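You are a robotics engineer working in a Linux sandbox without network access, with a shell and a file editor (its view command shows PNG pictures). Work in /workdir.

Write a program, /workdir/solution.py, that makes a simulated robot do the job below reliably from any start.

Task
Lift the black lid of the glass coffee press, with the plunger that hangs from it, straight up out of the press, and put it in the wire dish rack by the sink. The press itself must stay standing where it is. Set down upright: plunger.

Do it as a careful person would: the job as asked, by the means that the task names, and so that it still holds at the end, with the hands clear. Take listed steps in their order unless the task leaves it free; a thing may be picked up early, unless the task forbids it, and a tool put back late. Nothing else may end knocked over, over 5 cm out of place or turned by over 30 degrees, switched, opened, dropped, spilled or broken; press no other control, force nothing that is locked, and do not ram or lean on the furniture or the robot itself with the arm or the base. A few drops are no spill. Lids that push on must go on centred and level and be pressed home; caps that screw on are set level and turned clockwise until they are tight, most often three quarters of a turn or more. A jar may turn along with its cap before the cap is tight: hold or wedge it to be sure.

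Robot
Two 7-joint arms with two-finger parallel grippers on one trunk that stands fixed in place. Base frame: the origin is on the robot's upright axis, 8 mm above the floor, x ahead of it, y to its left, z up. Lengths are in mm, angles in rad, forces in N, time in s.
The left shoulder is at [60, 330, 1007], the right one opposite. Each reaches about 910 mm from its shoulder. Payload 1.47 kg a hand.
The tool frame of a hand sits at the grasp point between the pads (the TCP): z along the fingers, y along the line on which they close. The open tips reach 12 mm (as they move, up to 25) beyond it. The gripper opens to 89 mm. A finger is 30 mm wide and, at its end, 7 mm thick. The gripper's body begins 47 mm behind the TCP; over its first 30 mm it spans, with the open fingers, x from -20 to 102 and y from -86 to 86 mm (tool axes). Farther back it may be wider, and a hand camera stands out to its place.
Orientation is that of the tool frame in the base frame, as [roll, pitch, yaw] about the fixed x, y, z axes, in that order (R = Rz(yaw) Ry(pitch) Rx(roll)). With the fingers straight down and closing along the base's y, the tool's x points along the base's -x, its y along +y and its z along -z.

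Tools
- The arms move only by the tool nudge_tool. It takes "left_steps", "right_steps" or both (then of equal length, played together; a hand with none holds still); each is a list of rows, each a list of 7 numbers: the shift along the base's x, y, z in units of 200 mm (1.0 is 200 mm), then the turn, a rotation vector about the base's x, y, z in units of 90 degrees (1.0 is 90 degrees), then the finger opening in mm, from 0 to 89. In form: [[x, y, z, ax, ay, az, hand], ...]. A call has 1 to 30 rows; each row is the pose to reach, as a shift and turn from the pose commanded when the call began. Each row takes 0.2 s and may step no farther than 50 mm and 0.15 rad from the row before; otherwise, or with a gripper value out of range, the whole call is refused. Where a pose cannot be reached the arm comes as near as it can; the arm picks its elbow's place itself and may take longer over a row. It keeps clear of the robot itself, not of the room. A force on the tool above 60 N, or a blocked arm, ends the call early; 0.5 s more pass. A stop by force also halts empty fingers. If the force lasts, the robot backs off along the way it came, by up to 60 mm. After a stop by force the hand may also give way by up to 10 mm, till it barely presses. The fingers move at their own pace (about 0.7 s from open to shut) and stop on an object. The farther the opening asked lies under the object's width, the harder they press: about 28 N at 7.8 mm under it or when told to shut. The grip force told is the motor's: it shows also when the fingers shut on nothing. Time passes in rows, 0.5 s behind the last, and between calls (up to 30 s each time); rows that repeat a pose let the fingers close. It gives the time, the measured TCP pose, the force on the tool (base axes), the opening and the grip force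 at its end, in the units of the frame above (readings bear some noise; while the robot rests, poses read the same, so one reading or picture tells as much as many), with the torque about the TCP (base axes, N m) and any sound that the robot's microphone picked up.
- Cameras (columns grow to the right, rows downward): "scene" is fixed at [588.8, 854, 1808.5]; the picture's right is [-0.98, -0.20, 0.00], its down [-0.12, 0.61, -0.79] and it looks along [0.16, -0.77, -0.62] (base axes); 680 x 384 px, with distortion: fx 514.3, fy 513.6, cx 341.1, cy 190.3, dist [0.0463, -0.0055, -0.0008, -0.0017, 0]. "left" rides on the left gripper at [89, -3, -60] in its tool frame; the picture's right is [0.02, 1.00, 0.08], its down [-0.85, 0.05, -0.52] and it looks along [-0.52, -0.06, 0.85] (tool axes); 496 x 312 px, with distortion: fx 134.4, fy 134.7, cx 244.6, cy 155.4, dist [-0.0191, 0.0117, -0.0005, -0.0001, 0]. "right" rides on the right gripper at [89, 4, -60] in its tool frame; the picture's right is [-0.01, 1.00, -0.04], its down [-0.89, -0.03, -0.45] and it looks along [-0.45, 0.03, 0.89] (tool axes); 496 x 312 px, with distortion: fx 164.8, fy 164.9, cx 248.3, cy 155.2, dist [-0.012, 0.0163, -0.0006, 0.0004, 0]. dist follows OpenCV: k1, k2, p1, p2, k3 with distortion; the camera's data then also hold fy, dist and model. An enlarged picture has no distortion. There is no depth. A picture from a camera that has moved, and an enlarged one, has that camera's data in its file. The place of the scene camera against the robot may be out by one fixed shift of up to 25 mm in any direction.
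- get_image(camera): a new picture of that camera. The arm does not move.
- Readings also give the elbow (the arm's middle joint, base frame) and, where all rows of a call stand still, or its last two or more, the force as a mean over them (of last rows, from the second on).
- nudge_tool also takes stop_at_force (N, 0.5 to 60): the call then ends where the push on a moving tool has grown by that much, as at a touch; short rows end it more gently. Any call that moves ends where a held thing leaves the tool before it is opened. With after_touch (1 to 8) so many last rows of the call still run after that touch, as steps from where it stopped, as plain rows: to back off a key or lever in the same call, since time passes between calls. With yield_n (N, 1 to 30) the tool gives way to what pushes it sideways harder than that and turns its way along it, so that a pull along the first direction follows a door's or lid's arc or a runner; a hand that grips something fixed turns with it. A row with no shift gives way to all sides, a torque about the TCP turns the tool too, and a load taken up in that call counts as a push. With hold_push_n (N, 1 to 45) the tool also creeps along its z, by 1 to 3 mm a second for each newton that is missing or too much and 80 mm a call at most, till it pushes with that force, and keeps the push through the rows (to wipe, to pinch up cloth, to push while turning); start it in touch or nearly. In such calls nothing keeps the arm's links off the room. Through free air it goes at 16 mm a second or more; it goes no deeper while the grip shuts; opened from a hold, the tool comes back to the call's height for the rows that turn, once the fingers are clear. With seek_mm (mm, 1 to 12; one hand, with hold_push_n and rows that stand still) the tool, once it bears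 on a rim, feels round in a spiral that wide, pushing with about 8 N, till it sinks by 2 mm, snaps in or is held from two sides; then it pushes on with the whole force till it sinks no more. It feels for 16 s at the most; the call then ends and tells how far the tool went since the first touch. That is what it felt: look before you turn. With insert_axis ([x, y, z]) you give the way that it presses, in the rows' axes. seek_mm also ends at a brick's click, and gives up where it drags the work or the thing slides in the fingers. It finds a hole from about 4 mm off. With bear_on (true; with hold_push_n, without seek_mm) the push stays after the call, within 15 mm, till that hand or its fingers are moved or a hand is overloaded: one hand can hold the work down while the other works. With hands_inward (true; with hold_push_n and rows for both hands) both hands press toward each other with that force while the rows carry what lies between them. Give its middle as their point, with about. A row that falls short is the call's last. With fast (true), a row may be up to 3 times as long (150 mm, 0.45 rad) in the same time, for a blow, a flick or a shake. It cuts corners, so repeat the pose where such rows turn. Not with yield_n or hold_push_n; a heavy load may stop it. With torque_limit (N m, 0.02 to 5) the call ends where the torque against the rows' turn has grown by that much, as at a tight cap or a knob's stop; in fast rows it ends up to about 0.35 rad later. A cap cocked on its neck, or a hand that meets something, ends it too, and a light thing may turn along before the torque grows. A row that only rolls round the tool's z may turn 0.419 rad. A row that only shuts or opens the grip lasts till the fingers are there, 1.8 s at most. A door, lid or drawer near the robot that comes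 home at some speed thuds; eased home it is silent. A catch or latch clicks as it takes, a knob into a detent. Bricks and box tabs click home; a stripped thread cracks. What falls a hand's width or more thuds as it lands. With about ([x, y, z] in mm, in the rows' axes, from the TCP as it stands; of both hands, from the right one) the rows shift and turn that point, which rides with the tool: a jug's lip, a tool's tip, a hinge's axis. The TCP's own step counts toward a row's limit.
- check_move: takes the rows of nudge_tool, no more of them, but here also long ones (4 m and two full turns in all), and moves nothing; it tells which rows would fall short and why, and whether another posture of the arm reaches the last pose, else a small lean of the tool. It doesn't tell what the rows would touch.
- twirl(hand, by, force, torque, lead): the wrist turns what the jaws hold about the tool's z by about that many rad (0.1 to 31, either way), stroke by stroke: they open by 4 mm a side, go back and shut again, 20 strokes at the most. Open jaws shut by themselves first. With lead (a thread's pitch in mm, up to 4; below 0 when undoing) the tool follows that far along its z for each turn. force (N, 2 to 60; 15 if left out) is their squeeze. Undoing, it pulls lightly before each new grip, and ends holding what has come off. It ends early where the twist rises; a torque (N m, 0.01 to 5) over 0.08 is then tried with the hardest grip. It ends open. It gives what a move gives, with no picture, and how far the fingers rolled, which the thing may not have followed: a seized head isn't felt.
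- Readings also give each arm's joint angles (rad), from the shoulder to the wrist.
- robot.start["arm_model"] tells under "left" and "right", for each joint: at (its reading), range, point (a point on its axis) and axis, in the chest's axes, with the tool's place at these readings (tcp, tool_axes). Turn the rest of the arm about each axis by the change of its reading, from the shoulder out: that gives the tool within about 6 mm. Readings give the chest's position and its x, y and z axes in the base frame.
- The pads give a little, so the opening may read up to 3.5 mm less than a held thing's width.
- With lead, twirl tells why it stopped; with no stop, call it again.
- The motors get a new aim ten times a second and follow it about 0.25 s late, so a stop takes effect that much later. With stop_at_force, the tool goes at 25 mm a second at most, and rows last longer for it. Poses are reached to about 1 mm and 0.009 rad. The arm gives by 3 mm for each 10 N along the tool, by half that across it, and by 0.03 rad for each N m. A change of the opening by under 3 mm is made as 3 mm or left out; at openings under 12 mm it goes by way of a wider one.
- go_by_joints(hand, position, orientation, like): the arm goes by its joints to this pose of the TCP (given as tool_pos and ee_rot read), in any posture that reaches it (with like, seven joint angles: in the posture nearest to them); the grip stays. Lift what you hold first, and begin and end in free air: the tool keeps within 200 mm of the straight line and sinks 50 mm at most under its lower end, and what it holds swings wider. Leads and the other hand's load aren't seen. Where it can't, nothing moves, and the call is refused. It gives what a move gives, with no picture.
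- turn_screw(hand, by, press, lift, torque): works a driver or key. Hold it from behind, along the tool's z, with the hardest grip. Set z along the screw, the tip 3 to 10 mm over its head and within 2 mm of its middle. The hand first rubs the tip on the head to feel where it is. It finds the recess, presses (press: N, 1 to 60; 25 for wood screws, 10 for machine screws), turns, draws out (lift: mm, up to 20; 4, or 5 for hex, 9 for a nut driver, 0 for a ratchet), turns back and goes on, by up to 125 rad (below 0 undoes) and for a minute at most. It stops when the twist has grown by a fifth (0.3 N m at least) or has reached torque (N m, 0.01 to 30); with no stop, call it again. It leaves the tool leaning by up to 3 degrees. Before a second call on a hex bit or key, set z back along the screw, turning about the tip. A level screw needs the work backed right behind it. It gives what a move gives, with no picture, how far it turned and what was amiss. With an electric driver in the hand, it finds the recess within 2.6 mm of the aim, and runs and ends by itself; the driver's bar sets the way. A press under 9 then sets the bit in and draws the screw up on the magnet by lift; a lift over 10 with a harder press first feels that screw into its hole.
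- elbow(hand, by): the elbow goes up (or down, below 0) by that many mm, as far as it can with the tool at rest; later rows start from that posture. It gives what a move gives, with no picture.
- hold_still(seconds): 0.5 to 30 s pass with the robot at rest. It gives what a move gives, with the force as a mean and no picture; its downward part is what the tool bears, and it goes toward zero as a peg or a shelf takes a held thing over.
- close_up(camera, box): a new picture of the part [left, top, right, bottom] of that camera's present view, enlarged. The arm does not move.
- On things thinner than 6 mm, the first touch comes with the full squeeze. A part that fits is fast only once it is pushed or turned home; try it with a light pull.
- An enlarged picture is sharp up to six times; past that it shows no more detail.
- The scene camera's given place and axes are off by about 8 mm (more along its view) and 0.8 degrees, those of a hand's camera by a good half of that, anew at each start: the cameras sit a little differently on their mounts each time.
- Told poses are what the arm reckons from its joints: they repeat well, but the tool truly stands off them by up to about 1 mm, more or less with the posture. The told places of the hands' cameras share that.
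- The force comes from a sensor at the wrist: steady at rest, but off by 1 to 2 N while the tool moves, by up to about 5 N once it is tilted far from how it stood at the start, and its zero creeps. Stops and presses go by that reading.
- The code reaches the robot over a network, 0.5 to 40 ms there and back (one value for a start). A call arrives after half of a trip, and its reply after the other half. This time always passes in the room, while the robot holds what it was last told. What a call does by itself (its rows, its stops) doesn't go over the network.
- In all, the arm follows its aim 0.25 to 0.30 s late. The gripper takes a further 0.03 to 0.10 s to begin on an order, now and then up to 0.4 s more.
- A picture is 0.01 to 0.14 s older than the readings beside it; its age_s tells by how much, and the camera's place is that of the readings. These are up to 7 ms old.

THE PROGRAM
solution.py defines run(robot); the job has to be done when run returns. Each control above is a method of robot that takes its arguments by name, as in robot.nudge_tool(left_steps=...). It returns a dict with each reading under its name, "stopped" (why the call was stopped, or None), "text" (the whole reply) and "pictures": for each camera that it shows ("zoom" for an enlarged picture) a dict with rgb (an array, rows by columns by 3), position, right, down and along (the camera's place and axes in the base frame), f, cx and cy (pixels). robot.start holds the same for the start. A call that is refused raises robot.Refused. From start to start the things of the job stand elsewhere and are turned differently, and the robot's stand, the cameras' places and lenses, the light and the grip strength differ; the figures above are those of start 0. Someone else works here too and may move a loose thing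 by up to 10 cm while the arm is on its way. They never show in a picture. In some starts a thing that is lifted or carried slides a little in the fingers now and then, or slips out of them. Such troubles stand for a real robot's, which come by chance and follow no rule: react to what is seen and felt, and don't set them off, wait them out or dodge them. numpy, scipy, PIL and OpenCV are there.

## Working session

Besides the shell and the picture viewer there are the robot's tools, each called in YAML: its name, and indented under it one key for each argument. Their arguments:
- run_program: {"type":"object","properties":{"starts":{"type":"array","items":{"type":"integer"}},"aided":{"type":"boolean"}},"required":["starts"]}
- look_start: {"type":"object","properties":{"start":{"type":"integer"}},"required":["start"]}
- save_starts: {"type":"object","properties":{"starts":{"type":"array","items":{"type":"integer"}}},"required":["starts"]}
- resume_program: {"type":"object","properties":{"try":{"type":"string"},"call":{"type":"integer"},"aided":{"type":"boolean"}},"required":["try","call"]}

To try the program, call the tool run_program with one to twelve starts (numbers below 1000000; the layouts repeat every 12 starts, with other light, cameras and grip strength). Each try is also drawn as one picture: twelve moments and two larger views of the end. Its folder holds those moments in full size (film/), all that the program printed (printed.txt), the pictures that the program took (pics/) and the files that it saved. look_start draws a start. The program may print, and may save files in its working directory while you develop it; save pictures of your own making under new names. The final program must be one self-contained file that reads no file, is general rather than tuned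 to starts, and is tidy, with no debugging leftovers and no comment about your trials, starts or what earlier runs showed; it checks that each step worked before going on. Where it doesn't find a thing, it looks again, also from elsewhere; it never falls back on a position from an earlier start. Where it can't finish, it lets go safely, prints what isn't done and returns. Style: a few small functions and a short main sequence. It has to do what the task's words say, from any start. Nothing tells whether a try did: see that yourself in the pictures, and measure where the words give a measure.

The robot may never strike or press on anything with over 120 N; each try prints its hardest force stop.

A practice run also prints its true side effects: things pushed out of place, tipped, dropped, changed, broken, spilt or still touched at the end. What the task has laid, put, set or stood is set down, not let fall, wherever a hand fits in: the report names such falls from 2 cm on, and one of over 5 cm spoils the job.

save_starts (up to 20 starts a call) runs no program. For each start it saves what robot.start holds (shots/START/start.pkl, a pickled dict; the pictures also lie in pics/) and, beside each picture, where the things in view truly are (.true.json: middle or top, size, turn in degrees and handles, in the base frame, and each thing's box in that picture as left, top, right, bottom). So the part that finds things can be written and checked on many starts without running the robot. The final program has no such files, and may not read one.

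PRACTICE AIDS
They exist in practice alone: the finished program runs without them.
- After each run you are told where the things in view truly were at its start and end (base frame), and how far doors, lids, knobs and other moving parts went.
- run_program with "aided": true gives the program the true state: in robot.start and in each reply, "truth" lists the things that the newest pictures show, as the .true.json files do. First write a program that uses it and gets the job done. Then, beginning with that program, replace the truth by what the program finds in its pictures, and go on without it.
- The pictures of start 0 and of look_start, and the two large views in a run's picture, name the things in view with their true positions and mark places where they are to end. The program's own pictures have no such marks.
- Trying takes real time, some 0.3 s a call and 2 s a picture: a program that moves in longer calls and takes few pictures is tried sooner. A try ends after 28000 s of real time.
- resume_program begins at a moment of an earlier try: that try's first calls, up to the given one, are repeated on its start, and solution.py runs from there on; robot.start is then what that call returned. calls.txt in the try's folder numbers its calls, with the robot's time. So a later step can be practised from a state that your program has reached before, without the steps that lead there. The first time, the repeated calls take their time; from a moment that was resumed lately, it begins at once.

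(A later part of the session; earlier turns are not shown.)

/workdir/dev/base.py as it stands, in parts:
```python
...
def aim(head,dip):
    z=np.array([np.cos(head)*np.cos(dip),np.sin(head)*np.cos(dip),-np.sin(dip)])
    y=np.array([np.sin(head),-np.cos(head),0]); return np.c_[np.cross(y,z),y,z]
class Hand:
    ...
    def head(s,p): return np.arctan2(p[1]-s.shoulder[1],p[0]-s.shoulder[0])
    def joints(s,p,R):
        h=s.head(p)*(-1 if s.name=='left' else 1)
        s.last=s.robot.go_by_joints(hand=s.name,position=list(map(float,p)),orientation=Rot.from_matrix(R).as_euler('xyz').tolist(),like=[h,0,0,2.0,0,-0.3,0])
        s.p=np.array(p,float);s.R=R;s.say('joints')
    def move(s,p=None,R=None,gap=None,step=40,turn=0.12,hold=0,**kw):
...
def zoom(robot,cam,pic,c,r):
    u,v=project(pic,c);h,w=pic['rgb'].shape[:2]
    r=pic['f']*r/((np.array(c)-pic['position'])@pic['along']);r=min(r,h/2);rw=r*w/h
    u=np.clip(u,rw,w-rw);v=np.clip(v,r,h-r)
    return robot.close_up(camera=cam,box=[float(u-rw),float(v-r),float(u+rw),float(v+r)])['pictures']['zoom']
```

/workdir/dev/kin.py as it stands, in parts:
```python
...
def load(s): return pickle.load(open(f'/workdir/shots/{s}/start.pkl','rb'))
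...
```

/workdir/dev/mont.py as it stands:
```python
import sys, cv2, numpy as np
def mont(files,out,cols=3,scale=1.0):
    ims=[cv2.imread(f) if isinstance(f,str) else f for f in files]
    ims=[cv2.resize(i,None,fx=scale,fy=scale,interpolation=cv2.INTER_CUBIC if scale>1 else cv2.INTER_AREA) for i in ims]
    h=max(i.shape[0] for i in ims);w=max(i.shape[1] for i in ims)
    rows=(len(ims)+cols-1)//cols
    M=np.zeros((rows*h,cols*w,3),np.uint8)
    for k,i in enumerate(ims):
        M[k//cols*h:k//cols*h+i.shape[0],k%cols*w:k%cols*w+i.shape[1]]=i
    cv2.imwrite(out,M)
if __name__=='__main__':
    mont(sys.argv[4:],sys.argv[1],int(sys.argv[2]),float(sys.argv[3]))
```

```bash
cd /workdir && head -22 runs/004_start7/printed.txt | cut -c1-200;  python3 dev/mont.py dev/m1.png 3 1 $(ls runs/004_start7/pics/*.png | grep -v 000_)
```

```text
left joints t 3.9 aim [ 540.  300. 1180.] at [540.0, 299.9, 1180.5] F [-0.8, 0.0, 0.6] T [0.0, 0.06, 0.01] gap 88.8 0.1 None
left move t 5.5 aim [ 665.9  191.2 1092.3] at [666.6, 190.7, 1093.3] F [-0.8, -0.5, 0.4] T [0.03, 0.03, 0.09] gap 88.8 0.0 None
left move t 7.3 aim [ 732.  176. 1075.] at [732.4, 175.7, 1075.0] F [-0.7, -0.2, 0.4] T [0.02, 0.05, 0.04] gap 88.8 0.1 None
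left move t 8.4 aim [ 732.  176. 1075.] at [732.3, 175.8, 1075.1] F [-0.8, -0.1, 0.4] T [0.02, 0.03, 0.04] gap 45.2 0.0 None
left move t 9.4 aim [ 732.  176. 1075.] at [732.3, 175.8, 1075.1] F [-0.9, 0.1, 0.1] T [-0.02, 0.0, 0.04] gap 29.2 27.8 None
left move t 10.6 aim [ 732.  176. 1075.] at [732.3, 175.8, 1075.1] F [-0.8, 0.3, 0.2] T [-0.03, 0.02, 0.01] gap 29.2 27.7 None
left move t 12.0 aim [ 732.  176. 1078.] at [732.1, 175.8, 1077.8] F [-1.0, -0.3, -1.1] T [0.02, -0.02, 0.07] gap 29.2 27.5 None
left move t 13.3 aim [ 732.  176. 1083.] at [732.2, 175.8, 1082.6] F [-0.8, 0.1, -1.1] T [0.0, -0.01, 0.01] gap 29.2 27.5 None
left move t 14.9 aim [ 732.  176. 1095.] at [732.2, 176.2, 1095.1] F [-0.7, 0.2, -1.0] T [-0.01, 0.0, -0.01] gap 29.2 27.8 None
left move t 16.9 aim [ 732.  176. 1125.] at [732.0, 176.3, 1125.0] F [-1.0, 0.0, -0.9] T [0.01, 0.0, 0.04] gap 29.2 28.6 None
left move t 19.4 aim [ 732.  176. 1175.] at [732.4, 175.9, 1174.8] F [-0.9, 0.2, -1.1] T [-0.01, -0.02, 0.0] gap 29.2 28.0 None
left move t 22.4 aim [ 732.  176. 1215.] at [732.0, 176.6, 1214.5] F [-0.6, 0.1, -0.8] T [0.02, 0.03, 0.0] gap 29.2 28.5 None
left move t 24.7 aim [ 732.  176. 1255.] at [732.1, 176.4, 1254.8] F [-1.0, 0.0, -0.7] T [0.01, 0.03, 0.03] gap 29.2 27.7 None
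   TRUTH [('plunger', [732.0, 176.0, 1168.0], 0, -86.0, [1073.0, 1263.0]), ('dish rack', [765.0, -210.0, 916.0], 0, 91.0, [861.0, 971.0]), ('coffee press', [733.0, 151.0, 954.0], 0, -86.0, [873.0, 103
left move t 27.5 aim [ 700.  -50. 1255.] at [699.8, -49.2, 1255.0] F [-0.9, 0.2, -0.8] T [0.02, 0.01, 0.06] gap 29.2 27.9 None
left move t 30.8 aim [ 709.7 -191.  1183. ] at [709.4, -190.4, 1183.3] F [-0.3, 0.0, -0.9] T [0.03, 0.02, 0.03] gap 29.2 28.2 None
left move t 33.5 aim [ 709.7 -191.  1063. ] at [709.1, -190.8, 1141.6] F [-0.2, -0.1, 0.7] T [0.02, 0.01, 0.05] gap 29.2 28.1 stopped in row 11 (left hand): the force on the tool changed by as much as
   foot above rack base 98.59999999999991
left move t 34.7 aim [ 709.1 -190.8 1141.6] at [709.1, -190.7, 1141.6] F [-0.4, 0.1, 0.6] T [0.03, 0.04, 0.03] gap 29.2 27.8 None
   TRUTH [('plunger', [709.0, -191.0, 1055.0], 0, -112.0, [960.0, 1150.0]), ('dish rack', [765.0, -210.0, 916.0], 0, 91.0, [861.0, 971.0]), ('coffee press', [733.0, 151.0, 954.0], 0, -86.0, [873.0, 10
left move t 35.7 aim [ 709.7 -191.  1183. ] at [710.3, -190.5, 1182.9] F [-0.5, 0.0, -0.7] T [0.03, 0.03, 0.06] gap 29.2 27.9 None
left move t 37.6 aim [ 708.  -96. 1183.] at [708.9, -96.1, 1183.0] F [-0.6, 0.3, -0.7] T [0.02, 0.03, 0.02] gap 29.2 27.7 None
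```

View /workdir/dev/m1.png

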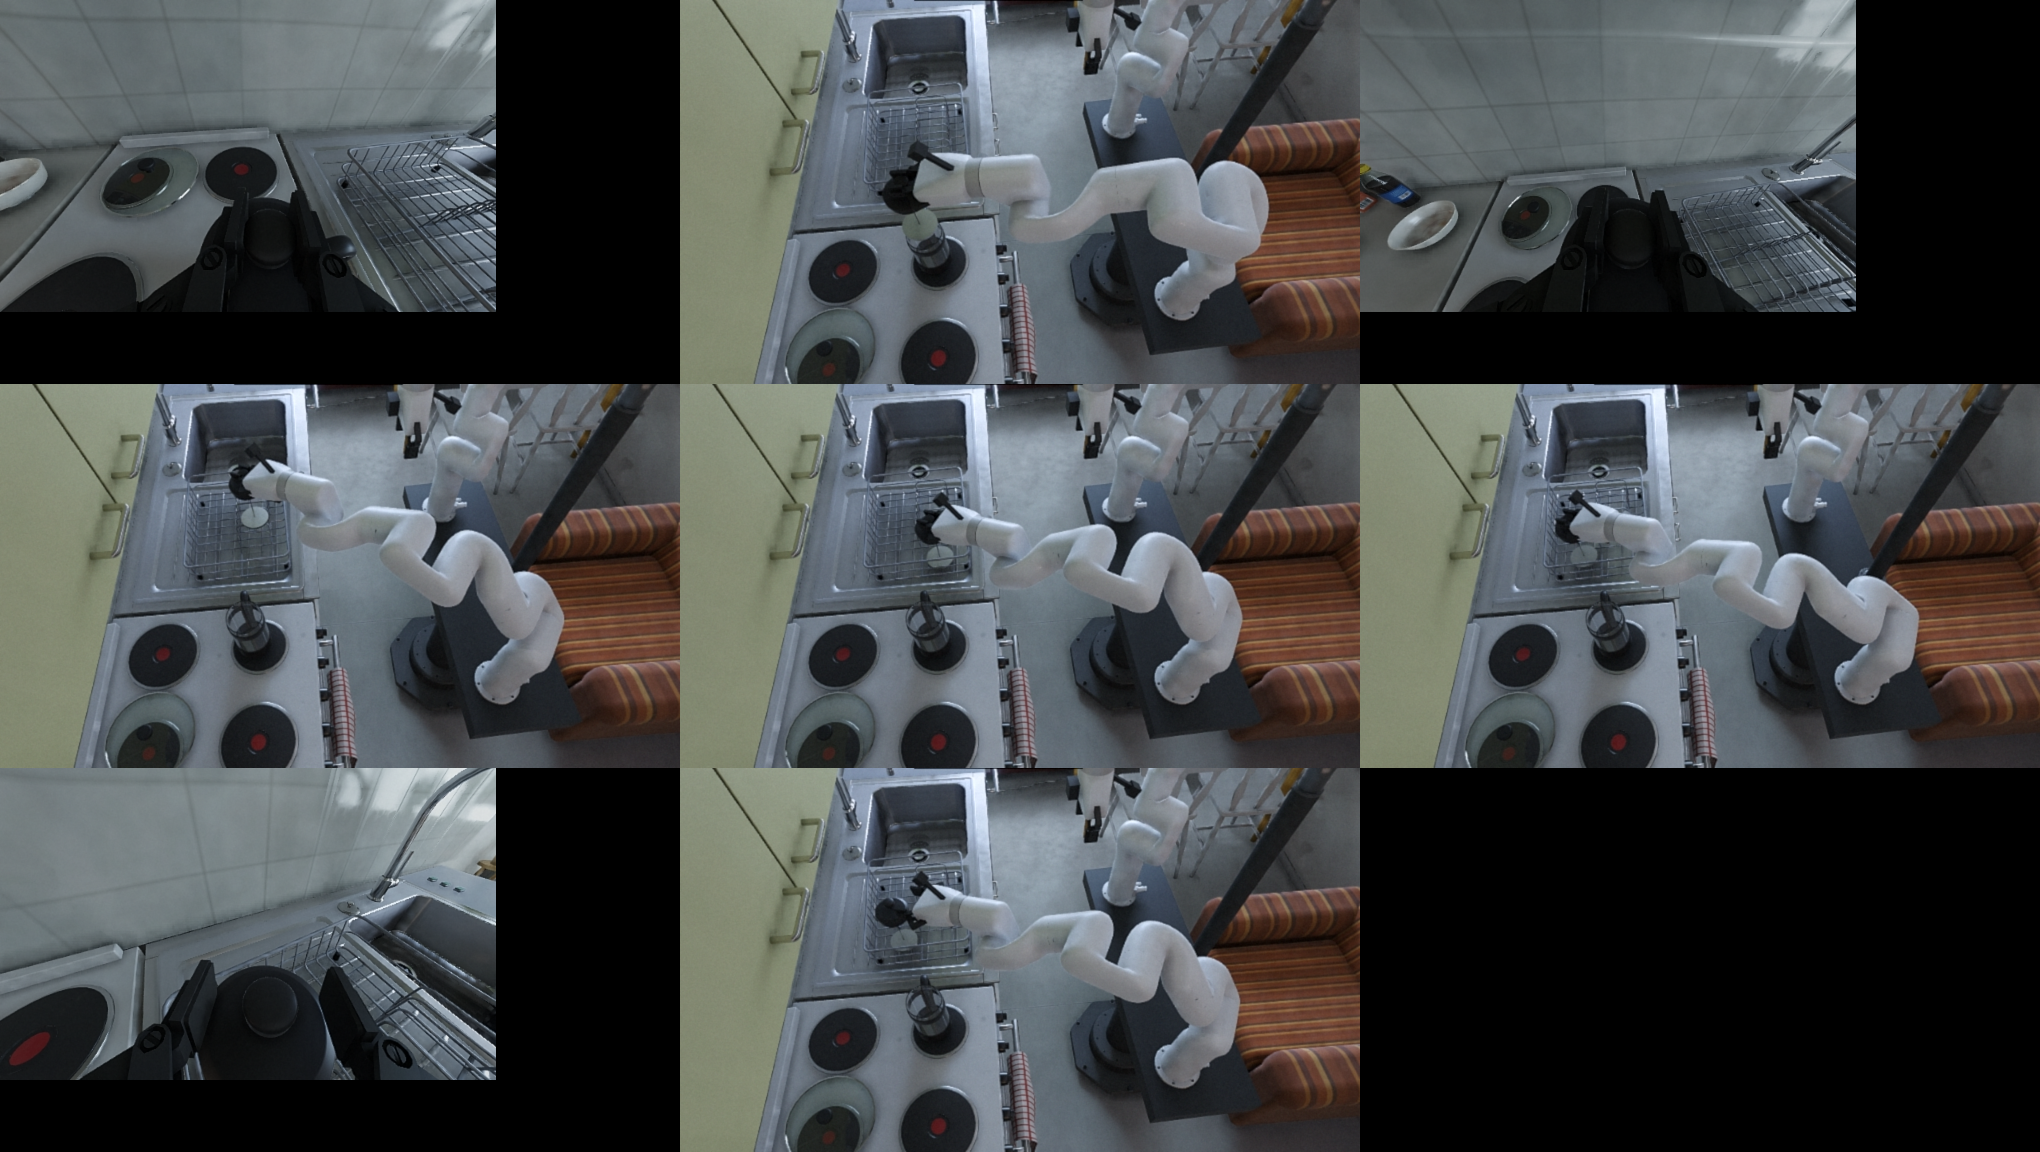

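```bash
cd /workdir && cat > dev/pics.py <<'E'
import numpy as np, cv2, json
def loadpic(f):
    d=json.load(open(f.replace('.png','.json')))
    for k in('position','right','down','along','dist'):
        if k in d: d[k]=np.array(d[k],float)
    d['rgb']=cv2.imread(f)[:,:,::-1].copy(); return d
def project(pic,P):
    c=np.asarray(P,float)-pic['position'];z=c@pic['along']
    return np.stack([pic['cx']+pic['f']*(c@pic['right'])/z,pic['cy']+pic['f']*(c@pic['down'])/z],-1)
E
cat > dev/ortho.py <<'E'
import sys; sys.path.insert(0,'dev')
from pics import *; from mont import mont
from scipy.spatial.transform import Rotation as Rot
R=Rot.from_euler('z',91,degrees=True).as_matrix();c=np.array([765,-210,861.])
ims=[]
for f in('007','010'):
  p=loadpic(f'runs/003_start7/pics/{f}_zoom.png')
  for z in(22,97,107.5):
    g=np.arange(-200,200,1/1.6);X,Y=np.meshgrid(g,g)
    P=np.stack([X,Y,0*X+z],-1)@R.T+c
    uv=project(p,P).astype(np.float32)
    im=cv2.remap(p['rgb'][:,:,::-1],uv[...,0],uv[...,1],cv2.INTER_CUBIC); im=cv2.convertScaleAbs(im,alpha=2,beta=-60)
    for t in range(-180,181,30):
        for s in range(-180,181,30):
            cv2.circle(im,(int((t+200)*1.6),int((s+200)*1.6)),2 if t*s==0 else 1,(0,0,255),-1)
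    ims.append(im)
mont(ims,'dev/m1.png',3)
E
python3 dev/ortho.py
```

```text
(no output)
```

View /workdir/dev/m1.png

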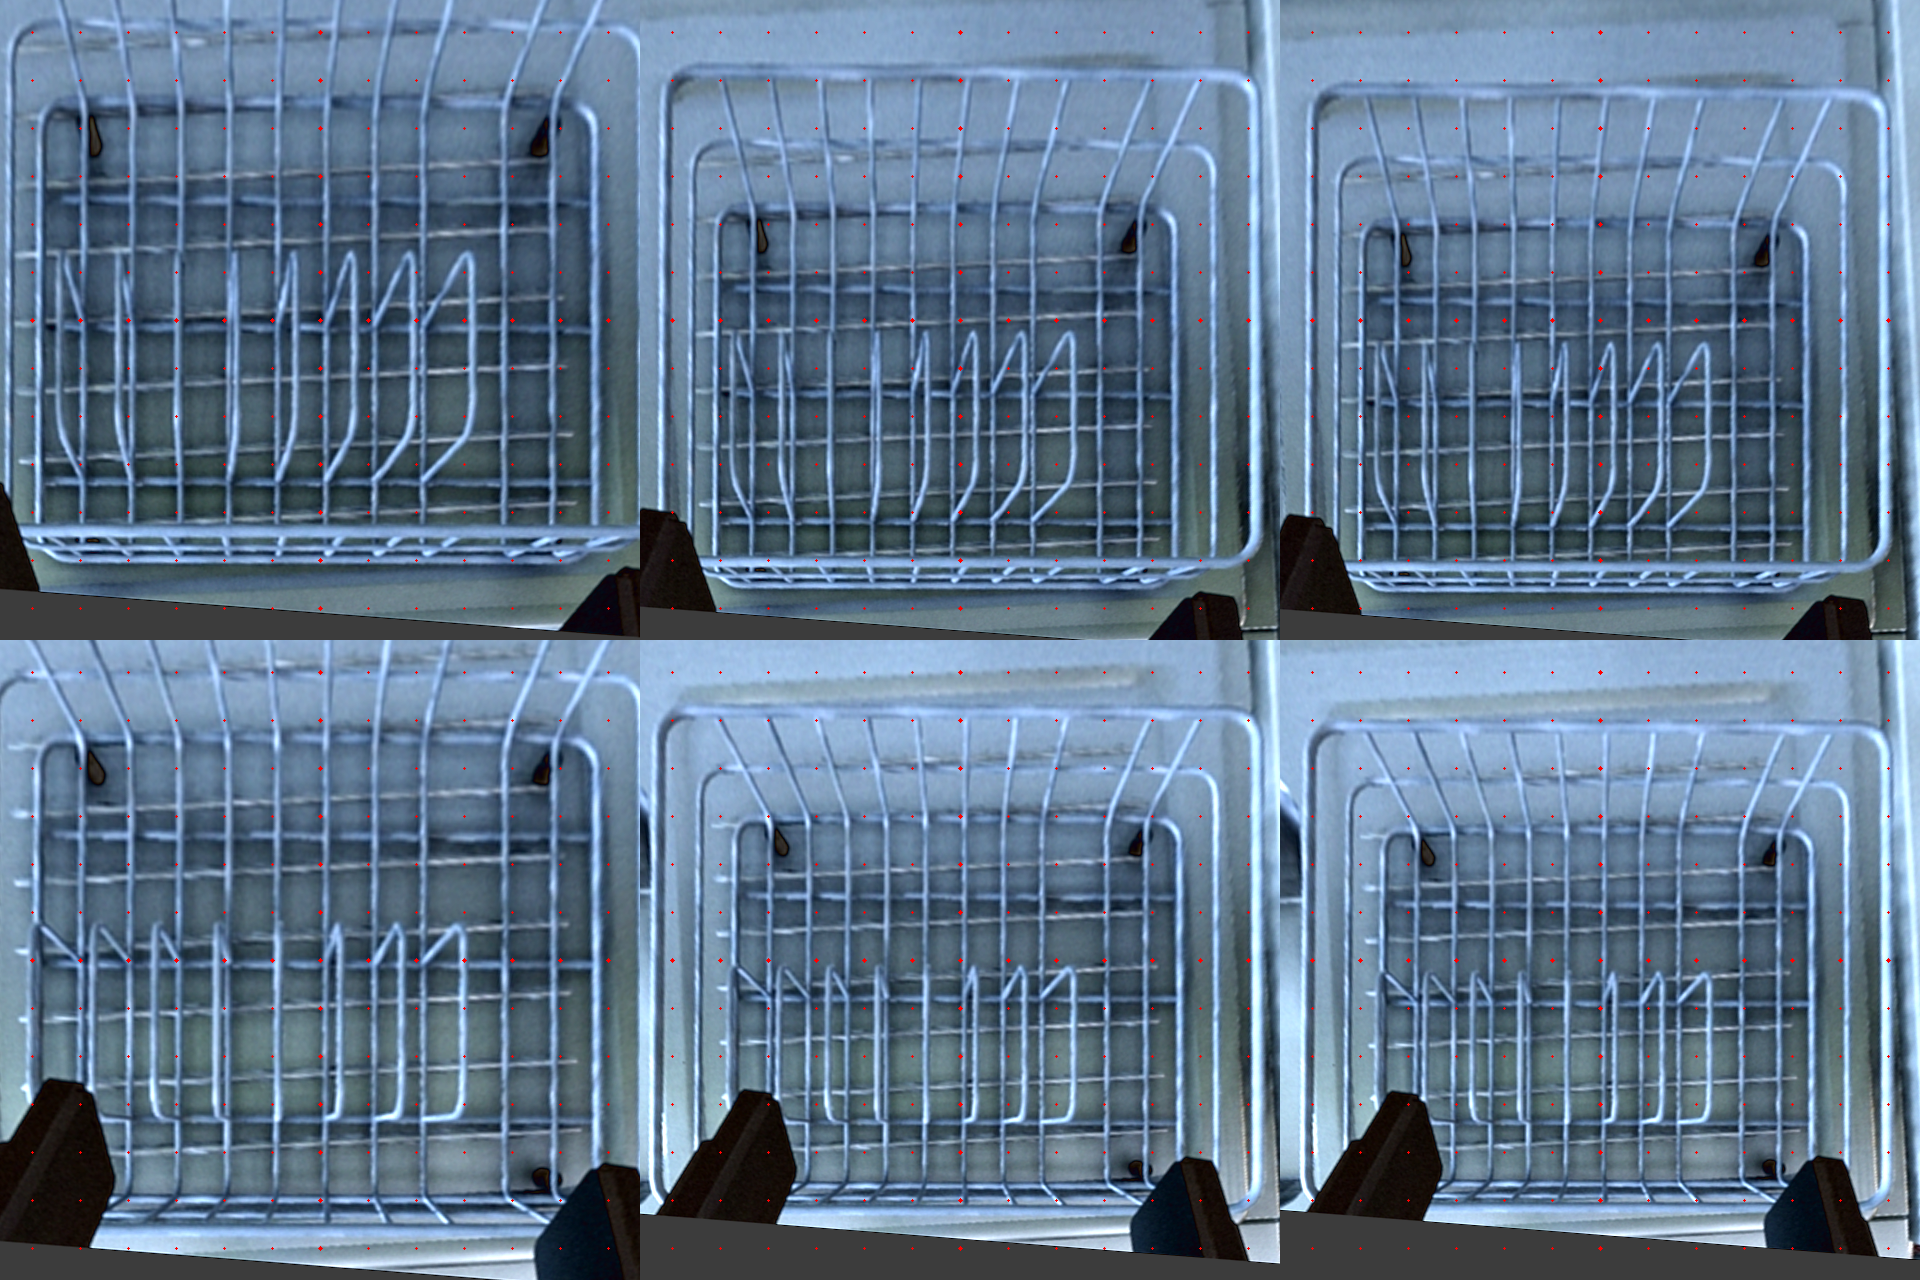

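```bash
cd /workdir && cat dev/base.py > solution.py; cat >> solution.py <<'E'
import json
LOG=open('log.txt','w')
def print(*a): LOG.write(' '.join(map(str,a))+'\n'); LOG.flush()
T={}
def tr(robot,cam='scene'):
    r=robot.get_image(camera=cam)
    for t in r['truth']:
        if t['name'] in('plunger','coffee press','dish rack'): T[t['name']]=t
    print('   TRUTH',cam,[(t['name'],t['centre'],t.get('tilt'),t.get('yaw')) for t in T.values()])
    return r['pictures'][cam]
def knob(): return np.array(T['plunger']['handles'][0])-[0,0,4]
def spot(H):
    rc=np.array(T['dish rack']['centre']);Ry=Rot.from_euler('z',T['dish rack']['yaw'],degrees=True).as_matrix()
    S=[rc+Ry@[u,v,-31] for u,v in[(u,v) for u in range(-115,116,5) for v in(-56,-85)]+[(120,v) for v in range(-85,86,5)]]
    return min(S,key=lambda s:np.linalg.norm((s-H.shoulder)[:2]))
def run(robot):
    T.update({t['name']:t for t in robot.start['truth'] if t['name'] in('plunger','coffee press','dish rack')})
    L=Hand(robot,'left');R=Hand(robot,'right')
    R.joints([540,-250,1200],aim(0.16,0.45))
    pic=tr(robot,'right'); rc=np.array(T['dish rack']['centre']); zoom(robot,'right',pic,rc,200)
    L.joints([540,330,1150],aim(0,0.15))
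    L.move([540,330,1010],aim(-0.15,0.05),hold=1)
    pic=tr(robot,'left'); zoom(robot,'left',pic,knob()-[0,0,20],55)
    R.move([560,-330,1010],aim(0.7,0.05),hold=1)
    pic=tr(robot,'right'); zoom(robot,'right',pic,knob()-[0,0,20],55);zoom(robot,'right',pic,rc,170)
    H=L if np.linalg.norm((spot(L)-L.shoulder)[:2])<905 else R
    O=R if H is L else L
    if H is L: R.move([520,-450,1080],aim(0.6,0.1))
    else: L.move([500,420,1080],aim(-0.6,0.1))
    for i in range(3):
        k=knob();A=aim(H.head(k),0.2)
        H.move(k-A[:,2]*130-[0,0,85],A,hold=1)
        pic=tr(robot,H.name); zoom(robot,H.name,pic,knob()-[0,0,20],55)
        if np.linalg.norm(k-knob())>3: print('MOVED 1');continue
        H.move(k-A[:,2]*100,hold=1)
        pic=tr(robot,H.name)
        if np.linalg.norm(k-knob())>3: print('MOVED 2');continue
        H.move(k-A[:,2]*6,step=20,hold=1)
        pic=tr(robot,H.name); zoom(robot,H.name,pic,k-[0,0,20],65)
        if np.linalg.norm(k-knob())>3: print('MOVED 3');H.move(k-A[:,2]*130);continue
        break
    hang=H.p[2]-T['plunger']['foot_top_z'][0]
    H.move(gap=45); H.move(gap=15); H.move(hold=2)
    H.move(H.p+[0,0,15],step=8,hold=3);H.move(H.p+[0,0,155],step=15,hold=3)
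    tr(robot,O.name);tr(robot,H.name)
    for i in range(2):
        s=spot(H);A=aim(H.head(s),0.2);p=s+[0,0,hang]-6*np.r_[A[:2,2],0]
        if i==0:
            m=(H.p+p)/2;m[2]=H.p[2];H.move(m,aim(H.head(m),0.2),step=25,hold=3)
        H.move(p+[0,0,110],A,step=25,hold=3)
        tr(robot,H.name);pic=tr(robot,O.name)
        if np.linalg.norm(s-spot(H))<3: break
        print('RACK MOVED')
    zoom(robot,O.name,pic,p+[0,0,20],130)
    H.move(p-[0,0,10],step=6,stop_at_force=3);H.move(hold=2)
    H.move(gap=70);H.move(H.p-H.R[:,2]*110+[0,0,10]); pic=tr(robot,H.name);pic=tr(robot,O.name);zoom(robot,O.name,pic,p+[0,0,-90],130)
E
```

```text
(no output)
```

run_program:
  starts: [0,1,2,3,4,5,6,8,9,10,11,19]
  aided: true

```text
start 0: the program ran to its end; ended at 41 s after 39 calls; force stops 0; side effects: none; picture: runs/005_start0/film.png
truly, at the start (base frame, mm): plunger middle [749.0, 195.0, 977.0], turned -99.0 degrees; dish rack middle [869.0, -185.0, 905.0], turned -13.0 degrees; coffee press middle [745.0, 170.0, 943.0], turned -99.0 degrees
truly, at the end (base frame, mm): plunger middle [745.0, -214.0, 969.0], turned -126.0 degrees; dish rack middle [869.0, -185.0, 905.0], turned -13.0 degrees; coffee press middle [745.0, 170.0, 943.0], turned -99.0 degrees; cooker oven dial middle [560.0, 142.0, 799.0], turned to 0.0 degrees (shut 0.0, open 260.0)
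truly, parts that move: cooker back right knob turns from 180 (shut) to 0 (open) degrees: 180 at the start, 180 to 180 on the way, 180 at the end; cooker back left knob turns from 180 (shut) to 0 (open) degrees: 180 at the start, 180 to 180 on the way, 180 at the end; cooker front right knob turns from 180 (shut) to 0 (open) degrees: 180 at the start, 180 to 180 on the way, 180 at the end; cooker front left knob turns from 180 (shut) to 0 (open) degrees: 180 at the start, 180 to 180 on the way, 180 at the end; cooker oven dial turns from 0 (shut) to 260 (open) degrees: 0 at the start, 0 to 0 on the way, 0 at the end

start 1: the program ran to its end; ended at 38 s after 39 calls; force stops 0; side effects: none; picture: runs/005_start1/film.png
truly, at the start (base frame, mm): plunger middle [726.0, 233.0, 984.0], turned -105.0 degrees; dish rack middle [871.0, -155.0, 907.0], turned 26.0 degrees; coffee press middle [719.0, 208.0, 948.0], turned -105.0 degrees
truly, at the end (base frame, mm): plunger middle [726.0, 233.0, 984.0], turned -105.0 degrees; dish rack middle [869.0, -158.0, 907.0], turned 25.0 degrees; coffee press middle [719.0, 208.0, 948.0], turned -105.0 degrees; cooker back left knob middle [536.0, 433.0, 801.0], turned to 180.0 degrees (shut 180.0, open 0.0); cooker back right knob middle [543.0, 342.0, 801.0], turned to 180.0 degrees (shut 180.0, open 0.0); cooker front right knob middle [549.0, 251.0, 801.0], turned to 180.0 degrees (shut 180.0, open 0.0); cooker oven dial middle [555.0, 160.0, 801.0], turned to -0.0 degrees (shut 0.0, open 260.0)
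truly, parts that move: cooker back right knob turns from 180 (shut) to 0 (open) degrees: 180 at the start, 180 to 180 on the way, 180 at the end; cooker front right knob turns from 180 (shut) to 0 (open) degrees: 180 at the start, 180 to 180 on the way, 180 at the end; cooker back left knob turns from 180 (shut) to 0 (open) degrees: 180 at the start, 180 to 180 on the way, 180 at the end; cooker oven dial turns from 0 (shut) to 260 (open) degrees: -0 at the start, -0 to -0 on the way, -0 at the end; cooker front left knob turns from 180 (shut) to 0 (open) degrees: 180 at the start, 180 to 180 on the way, 180 at the end; galley sink tap spout turns from 0 (shut) to 60 (open) degrees: 0 at the start, 0 to 0 on the way, 0 at the end

start 2: the program ran to its end; ended at 42 s after 39 calls; force stops 0; side effects: none; picture: runs/005_start2/film.png
truly, at the start (base frame, mm): plunger middle [737.0, 179.0, 983.0], turned -106.0 degrees; dish rack middle [862.0, -180.0, 908.0], turned 1.0 degrees; coffee press middle [730.0, 154.0, 948.0], turned -106.0 degrees
truly, at the end (base frame, mm): plunger middle [749.0, -232.0, 974.0], turned -138.0 degrees; dish rack middle [862.0, -180.0, 908.0], turned 1.0 degrees; coffee press middle [730.0, 154.0, 948.0], turned -106.0 degrees; cooker oven dial middle [546.0, 142.0, 802.0], turned to 0.0 degrees (shut 0.0, open 260.0)
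truly, parts that move: cooker back right knob turns from 180 (shut) to 0 (open) degrees: 180 at the start, 180 to 180 on the way, 180 at the end; cooker back left knob turns from 180 (shut) to 0 (open) degrees: 180 at the start, 180 to 180 on the way, 180 at the end; cooker front right knob turns from 180 (shut) to 0 (open) degrees: 180 at the start, 180 to 180 on the way, 180 at the end; cooker front left knob turns from 180 (shut) to 0 (open) degrees: 180 at the start, 180 to 180 on the way, 180 at the end; cooker oven dial turns from 0 (shut) to 260 (open) degrees: 0 at the start, 0 to 0 on the way, 0 at the end

start 3: the program ran to its end; ended at 39 s after 39 calls; force stops 0; side effects: none; picture: runs/005_start3/film.png
truly, at the start (base frame, mm): plunger middle [739.0, 307.0, 987.0], turned -100.0 degrees; dish rack middle [887.0, -81.0, 911.0], turned 97.0 degrees; coffee press middle [735.0, 282.0, 951.0], turned -100.0 degrees
truly, at the end (base frame, mm): plunger middle [789.0, 29.0, 978.0], turned -123.0 degrees; dish rack middle [887.0, -81.0, 911.0], turned 97.0 degrees; coffee press middle [735.0, 282.0, 951.0], turned -100.0 degrees; cooker oven dial middle [555.0, 242.0, 805.0], turned to -0.0 degrees (shut 0.0, open 260.0); cooker front right knob middle [546.0, 333.0, 805.0], turned to 180.0 degrees (shut 180.0, open 0.0)
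truly, parts that move: cooker front right knob turns from 180 (shut) to 0 (open) degrees: 180 at the start, 180 to 180 on the way, 180 at the end; cooker oven dial turns from 0 (shut) to 260 (open) degrees: -0 at the start, -0 to -0 on the way, -0 at the end; cooker back right knob turns from 180 (shut) to 0 (open) degrees: 180 at the start, 180 to 180 on the way, 180 at the end; cooker back left knob turns from 180 (shut) to 0 (open) degrees: 180 at the start, 180 to 180 on the way, 180 at the end; cooker front left knob turns from 180 (shut) to 0 (open) degrees: 180 at the start, 180 to 180 on the way, 180 at the end

start 4: the program ran to its end; ended at 40 s after 39 calls; force stops 0; side effects: none; picture: runs/005_start4/film.png
truly, at the start (base frame, mm): plunger middle [739.0, 218.0, 1001.0], turned -90.0 degrees; dish rack middle [816.0, -192.0, 920.0], turned -174.0 degrees; coffee press middle [739.0, 191.0, 964.0], turned -90.0 degrees
truly, at the end (base frame, mm): plunger middle [687.0, -120.0, 991.0], turned -116.0 degrees; dish rack middle [816.0, -192.0, 920.0], turned -174.0 degrees; coffee press middle [739.0, 191.0, 964.0], turned -90.0 degrees; cooker oven dial middle [543.0, 147.0, 814.0], turned to 0.0 degrees (shut 0.0, open 260.0); cooker front right knob middle [543.0, 239.0, 814.0], turned to 180.0 degrees (shut 180.0, open 0.0)
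truly, parts that move: cooker back right knob turns from 180 (shut) to 0 (open) degrees: 180 at the start, 180 to 180 on the way, 180 at the end; cooker back left knob turns from 180 (shut) to 0 (open) degrees: 180 at the start, 180 to 180 on the way, 180 at the end; cooker front right knob turns from 180 (shut) to 0 (open) degrees: 180 at the start, 180 to 180 on the way, 180 at the end; cooker front left knob turns from 180 (shut) to 0 (open) degrees: 180 at the start, 180 to 180 on the way, 180 at the end; cooker oven dial turns from 0 (shut) to 260 (open) degrees: 0 at the start, 0 to 0 on the way, 0 at the end

start 5: the program ran to its end; ended at 42 s after 39 calls; force stops 0; side effects: none; picture: runs/005_start5/film.png
truly, at the start (base frame, mm): plunger middle [758.0, 256.0, 983.0], turned -81.0 degrees; dish rack middle [895.0, -201.0, 909.0], turned 107.0 degrees; coffee press middle [762.0, 231.0, 948.0], turned -81.0 degrees
truly, at the end (base frame, mm): plunger middle [780.0, -109.0, 974.0], turned -107.0 degrees; dish rack middle [895.0, -201.0, 909.0], turned 107.0 degrees; coffee press middle [762.0, 231.0, 948.0], turned -81.0 degrees; cooker oven dial middle [577.0, 166.0, 803.0], turned to -0.0 degrees (shut 0.0, open 260.0); cooker front right knob middle [572.0, 257.0, 803.0], turned to 180.0 degrees (shut 180.0, open 0.0)
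truly, parts that move: cooker back right knob turns from 180 (shut) to 0 (open) degrees: 180 at the start, 180 to 180 on the way, 180 at the end; cooker front right knob turns from 180 (shut) to 0 (open) degrees: 180 at the start, 180 to 180 on the way, 180 at the end; cooker back left knob turns from 180 (shut) to 0 (open) degrees: 180 at the start, 180 to 180 on the way, 180 at the end; cooker oven dial turns from 0 (shut) to 260 (open) degrees: -0 at the start, -0 to -0 on the way, -0 at the end; cooker front left knob turns from 180 (shut) to 0 (open) degrees: 180 at the start, 180 to 180 on the way, 180 at the end

start 6: the program ran to its end; ended at 41 s after 39 calls; force stops 0; side effects: none; picture: runs/005_start6/film.png
truly, at the start (base frame, mm): plunger middle [689.0, 256.0, 989.0], turned -93.0 degrees; dish rack middle [787.0, -179.0, 913.0], turned 22.0 degrees; coffee press middle [688.0, 230.0, 953.0], turned -93.0 degrees
truly, at the end (base frame, mm): plunger middle [701.0, -274.0, 980.0], turned -130.0 degrees; dish rack middle [787.0, -179.0, 913.0], turned 22.0 degrees; coffee press middle [688.0, 230.0, 954.0], turned -93.0 degrees; galley sink tap spout middle [919.0, -623.0, 1133.0], turned to 0.0 degrees (shut 0.0, open 60.0)
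truly, parts that move: cooker back right knob turns from 180 (shut) to 0 (open) degrees: 180 at the start, 180 to 180 on the way, 180 at the end; cooker front right knob turns from 180 (shut) to 0 (open) degrees: 180 at the start, 180 to 180 on the way, 180 at the end; cooker back left knob turns from 180 (shut) to 0 (open) degrees: 180 at the start, 180 to 180 on the way, 180 at the end; cooker oven dial turns from 0 (shut) to 260 (open) degrees: 0 at the start, 0 to 0 on the way, 0 at the end; cooker front left knob turns from 180 (shut) to 0 (open) degrees: 180 at the start, 180 to 180 on the way, 180 at the end; galley sink tap spout turns from 0 (shut) to 60 (open) degrees: 0 at the start, 0 to 0 on the way, 0 at the end

start 8: the program ran to its end; ended at 41 s after 39 calls; force stops 0; side effects: none; picture: runs/005_start8/film.png
truly, at the start (base frame, mm): plunger middle [711.0, 224.0, 982.0], turned -101.0 degrees; dish rack middle [818.0, -231.0, 911.0], turned -175.0 degrees; coffee press middle [706.0, 200.0, 948.0], turned -101.0 degrees
truly, at the end (base frame, mm): plunger middle [691.0, -156.0, 974.0], turned -130.0 degrees; dish rack middle [818.0, -231.0, 911.0], turned -175.0 degrees; coffee press middle [706.0, 200.0, 948.0], turned -101.0 degrees; cooker oven dial middle [529.0, 176.0, 805.0], turned to -0.0 degrees (shut 0.0, open 260.0); galley sink tap spout middle [895.0, -654.0, 1130.0], turned to 0.0 degrees (shut 0.0, open 60.0)
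truly, parts that move: cooker back right knob turns from 180 (shut) to 0 (open) degrees: 180 at the start, 180 to 180 on the way, 180 at the end; cooker front right knob turns from 180 (shut) to 0 (open) degrees: 180 at the start, 180 to 180 on the way, 180 at the end; cooker back left knob turns from 180 (shut) to 0 (open) degrees: 180 at the start, 180 to 180 on the way, 180 at the end; cooker oven dial turns from 0 (shut) to 260 (open) degrees: -0 at the start, -0 to -0 on the way, -0 at the end; cooker front left knob turns from 180 (shut) to 0 (open) degrees: 180 at the start, 180 to 180 on the way, 180 at the end; galley sink tap spout turns from 0 (shut) to 60 (open) degrees: 0 at the start, 0 to 0 on the way, 0 at the end

start 9: the program ran to its end; ended at 41 s after 39 calls; force stops 0; side effects: none; picture: runs/005_start9/film.png
truly, at the start (base frame, mm): plunger middle [704.0, 201.0, 989.0], turned -96.0 degrees; dish rack middle [722.0, -253.0, 913.0], turned 176.0 degrees; coffee press middle [701.0, 176.0, 954.0], turned -96.0 degrees
truly, at the end (base frame, mm): plunger middle [608.0, -159.0, 980.0], turned -127.0 degrees; dish rack middle [722.0, -253.0, 913.0], turned 176.0 degrees; coffee press middle [701.0, 176.0, 954.0], turned -96.0 degrees; cooker oven dial middle [514.0, 156.0, 807.0], turned to 0.0 degrees (shut 0.0, open 260.0); galley sink tap spout middle [895.0, -668.0, 1132.0], turned to 0.0 degrees (shut 0.0, open 60.0); cooker front right knob middle [518.0, 247.0, 807.0], turned to 180.0 degrees (shut 180.0, open 0.0)
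truly, parts that move: cooker back right knob turns from 180 (shut) to 0 (open) degrees: 180 at the start, 180 to 180 on the way, 180 at the end; cooker front right knob turns from 180 (shut) to 0 (open) degrees: 180 at the start, 180 to 180 on the way, 180 at the end; cooker back left knob turns from 180 (shut) to 0 (open) degrees: 180 at the start, 180 to 180 on the way, 180 at the end; cooker oven dial turns from 0 (shut) to 260 (open) degrees: 0 at the start, 0 to 0 on the way, 0 at the end; cooker front left knob turns from 180 (shut) to 0 (open) degrees: 180 at the start, 180 to 180 on the way, 180 at the end; galley sink tap spout turns from 0 (shut) to 60 (open) degrees: 0 at the start, 0 to 0 on the way, 0 at the end

start 10: the program ran to its end; ended at 40 s after 39 calls; force stops 0; side effects: none; picture: runs/005_start10/film.png
truly, at the start (base frame, mm): plunger middle [724.0, 223.0, 998.0], turned -92.0 degrees; dish rack middle [853.0, -192.0, 920.0], turned -154.0 degrees; coffee press middle [723.0, 196.0, 962.0], turned -92.0 degrees
truly, at the end (base frame, mm): plunger middle [708.0, -168.0, 989.0], turned -121.0 degrees; dish rack middle [853.0, -192.0, 920.0], turned -154.0 degrees; coffee press middle [723.0, 196.0, 962.0], turned -92.0 degrees; cooker oven dial middle [553.0, 138.0, 814.0], turned to 0.0 degrees (shut 0.0, open 260.0); cooker front right knob middle [547.0, 229.0, 814.0], turned to 180.0 degrees (shut 180.0, open 0.0)
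truly, parts that move: cooker back right knob turns from 180 (shut) to 0 (open) degrees: 180 at the start, 180 to 180 on the way, 180 at the end; cooker back left knob turns from 180 (shut) to 0 (open) degrees: 180 at the start, 180 to 180 on the way, 180 at the end; cooker front right knob turns from 180 (shut) to 0 (open) degrees: 180 at the start, 180 to 180 on the way, 180 at the end; cooker front left knob turns from 180 (shut) to 0 (open) degrees: 180 at the start, 180 to 180 on the way, 180 at the end; cooker oven dial turns from 0 (shut) to 260 (open) degrees: 0 at the start, 0 to 0 on the way, 0 at the end

start 11: the program ran to its end; ended at 41 s after 39 calls; force stops 0; side effects: none; picture: runs/005_start11/film.png
truly, at the start (base frame, mm): plunger middle [754.0, 283.0, 991.0], turned -96.0 degrees; dish rack middle [855.0, -82.0, 911.0], turned -11.0 degrees; coffee press middle [751.0, 256.0, 954.0], turned -96.0 degrees
truly, at the end (base frame, mm): plunger middle [734.0, -112.0, 981.0], turned -127.0 degrees; dish rack middle [855.0, -82.0, 911.0], turned -11.0 degrees; coffee press middle [751.0, 256.0, 954.0], turned -96.0 degrees; cooker oven dial middle [567.0, 232.0, 805.0], turned to 0.0 degrees (shut 0.0, open 260.0)
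truly, parts that move: cooker front right knob turns from 180 (shut) to 0 (open) degrees: 180 at the start, 180 to 180 on the way, 180 at the end; cooker back right knob turns from 180 (shut) to 0 (open) degrees: 180 at the start, 180 to 180 on the way, 180 at the end; cooker oven dial turns from 0 (shut) to 260 (open) degrees: 0 at the start, 0 to 0 on the way, 0 at the end; cooker back left knob turns from 180 (shut) to 0 (open) degrees: 180 at the start, 180 to 180 on the way, 180 at the end; cooker front left knob turns from 180 (shut) to 0 (open) degrees: 180 at the start, 180 to 180 on the way, 180 at the end

start 19: the program ran to its end; ended at 40 s after 39 calls; force stops 0; side effects: none; picture: runs/005_start19/film.png
truly, at the start (base frame, mm): plunger middle [732.0, 176.0, 988.0], turned -86.0 degrees; dish rack middle [765.0, -210.0, 916.0], turned 91.0 degrees; coffee press middle [733.0, 151.0, 954.0], turned -86.0 degrees; cooker front right knob middle [555.0, 232.0, 810.0], turned to 180.0 degrees (shut 180.0, open 0.0)
truly, at the end (base frame, mm): plunger middle [678.0, -91.0, 980.0], turned -108.0 degrees; dish rack middle [765.0, -210.0, 916.0], turned 91.0 degrees; coffee press middle [734.0, 151.0, 954.0], turned -86.0 degrees; cooker oven dial middle [551.0, 141.0, 810.0], turned to -0.0 degrees (shut 0.0, open 260.0); cooker front right knob middle [555.0, 232.0, 810.0], turned to 180.0 degrees (shut 180.0, open 0.0)
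truly, parts that move: cooker front right knob turns from 180 (shut) to 0 (open) degrees: 180 at the start, 180 to 180 on the way, 180 at the end; cooker back right knob turns from 180 (shut) to 0 (open) degrees: 180 at the start, 180 to 180 on the way, 180 at the end; cooker back left knob turns from 180 (shut) to 0 (open) degrees: 180 at the start, 180 to 180 on the way, 180 at the end; cooker front left knob turns from 180 (shut) to 0 (open) degrees: 180 at the start, 180 to 180 on the way, 180 at the end; cooker oven dial turns from 0 (shut) to 260 (open) degrees: -0 at the start, -0 to -0 on the way, -0 at the end
```

```bash
cd /workdir; grep -c MOVED runs/005_*/log.txt | tr '\n' ' '; grep -v TRUTH runs/005_start1/log.txt | cut -c1-230; for s in 3 5 19; do tail -1 runs/005_start$s/log.txt; done
```

```text
runs/005_start0/log.txt:0 runs/005_start1/log.txt:0 runs/005_start10/log.txt:0 runs/005_start11/log.txt:0 runs/005_start19/log.txt:0 runs/005_start2/log.txt:0 runs/005_start3/log.txt:0 runs/005_start4/log.txt:0 runs/005_start5/log.txt:0 runs/005_start6/log.txt:0 runs/005_start8/log.txt:0 runs/005_start9/log.txt:0 right joints t 3.4 aim [ 540. -250. 1200.] at [539.8, -249.5, 1200.2] F [-0.4, -0.1, 0.1] T [0.0, -0.01, 0.0] gap 88.8 0.0 None
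left joints t 7.3 aim [ 540.  330. 1150.] at [540.1, 330.2, 1149.7] F [0.9, -2.6, -1.8] T [0.11, -0.21, 0.35] gap 88.8 0.1 None
left move t 9.0 aim [ 540.  330. 1010.] at [540.0, 329.4, 1010.0] F [0.9, -2.8, -2.0] T [0.04, -0.23, 0.35] gap 88.8 0.1 None
right move t 11.0 aim [ 560. -330. 1010.] at [560.0, -329.7, 1009.7] F [-0.5, 0.2, 0.1] T [0.0, -0.01, -0.06] gap 88.8 0.0 None
left move t 12.4 aim [ 500.  420. 1080.] at [499.4, 419.7, 1079.6] F [1.5, -2.4, -1.8] T [-0.04, -0.15, 0.17] gap 88.8 0.1 None
right move t 16.6 aim [ 628.7  150.7 1009.8] at [628.4, 150.9, 1010.0] F [0.2, 0.5, 0.1] T [-0.02, 0.0, -0.04] gap 88.8 0.0 None
right move t 18.0 aim [ 651.2  169.7 1088.9] at [651.2, 170.5, 1089.4] F [-0.2, 0.1, 0.0] T [-0.01, -0.02, -0.03] gap 88.8 0.0 None
right move t 19.3 aim [ 721.5  229.2 1070.2] at [691.2, 202.4, 1079.1] F [-0.5, 0.5, 0.4] T [-0.04, 0.02, -0.09] gap 88.8 0.0 None
right move t 20.5 aim [ 721.5  229.2 1070.2] at [691.2, 202.3, 1078.8] F [-0.4, 0.5, 0.2] T [-0.03, 0.01, -0.09] gap 45.2 0.0 None
right move t 21.6 aim [ 721.5  229.2 1070.2] at [691.1, 202.4, 1078.8] F [-0.3, 0.5, 0.1] T [-0.02, 0.0, -0.08] gap 15.2 0.0 None
right move t 22.8 aim [ 721.5  229.2 1070.2] at [691.1, 202.4, 1078.8] F [0.1, 0.4, 0.0] T [-0.01, 0.0, -0.03] gap 15.2 0.1 None
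right move t 23.8 aim [ 721.5  229.2 1085.2] at [691.4, 200.9, 1085.7] F [0.0, 0.3, 0.0] T [-0.01, 0.0, -0.03] gap 15.2 0.0 None
right move t 24.7 aim [ 721.5  229.2 1240.2] at [692.2, 199.0, 1101.3] F [-0.3, 0.3, 0.1] T [-0.02, 0.0, -0.06] gap 15.2 0.0 None
right move t 27.9 aim [ 753.9  -13.6 1240.2] at [724.1, -43.8, 1100.9] F [-0.1, 0.3, 0.2] T [-0.02, 0.01, -0.04] gap 15.2 0.0 None
right move t 31.2 aim [ 786.3 -256.3 1170.2] at [757.2, -286.9, 1030.9] F [-0.2, 0.4, 0.1] T [-0.02, 0.01, -0.06] gap 15.2 0.0 None
right move t 34.5 aim [ 786.3 -256.3 1050.2] at [757.0, -287.0, 975.5] F [0.4, 0.4, 1.2] T [-0.03, 0.05, -0.05] gap 15.2 0.0 stopped in row 11 (right hand): the force on the tool changed by as much as was asked; the commanded pose
right move t 35.7 aim [ 757.  -287.   975.5] at [757.0, -287.0, 975.5] F [0.1, 0.1, 0.6] T [-0.02, 0.05, -0.03] gap 15.2 0.0 None
right move t 36.8 aim [ 757.  -287.   975.5] at [756.4, -284.6, 976.9] F [0.1, 2.5, 3.1] T [-0.09, 0.02, -0.01] gap 70.0 0.1 None
right move t 38.1 aim [ 649.7 -298.  1007. ] at [649.7, -297.7, 1006.1] F [0.0, 0.4, 0.2] T [-0.01, 0.03, -0.05] gap 70.4 0.1 None
   TRUTH right [('plunger', [789.0, 29.0, 978.0], 0, -123.0), ('dish rack', [887.0, -81.0, 911.0], 0, 97.0), ('coffee press', [735.0, 282.0, 951.0], 0, -100.0)]
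   TRUTH right [('plunger', [780.0, -109.0, 974.0], 0, -107.0), ('dish rack', [895.0, -201.0, 909.0], 0, 107.0), ('coffee press', [762.0, 231.0, 948.0], 0, -81.0)]
   TRUTH right [('plunger', [678.0, -91.0, 980.0], 0, -108.0), ('dish rack', [765.0, -210.0, 916.0], 0, 91.0), ('coffee press', [734.0, 151.0, 954.0], 0, -86.0)]
```

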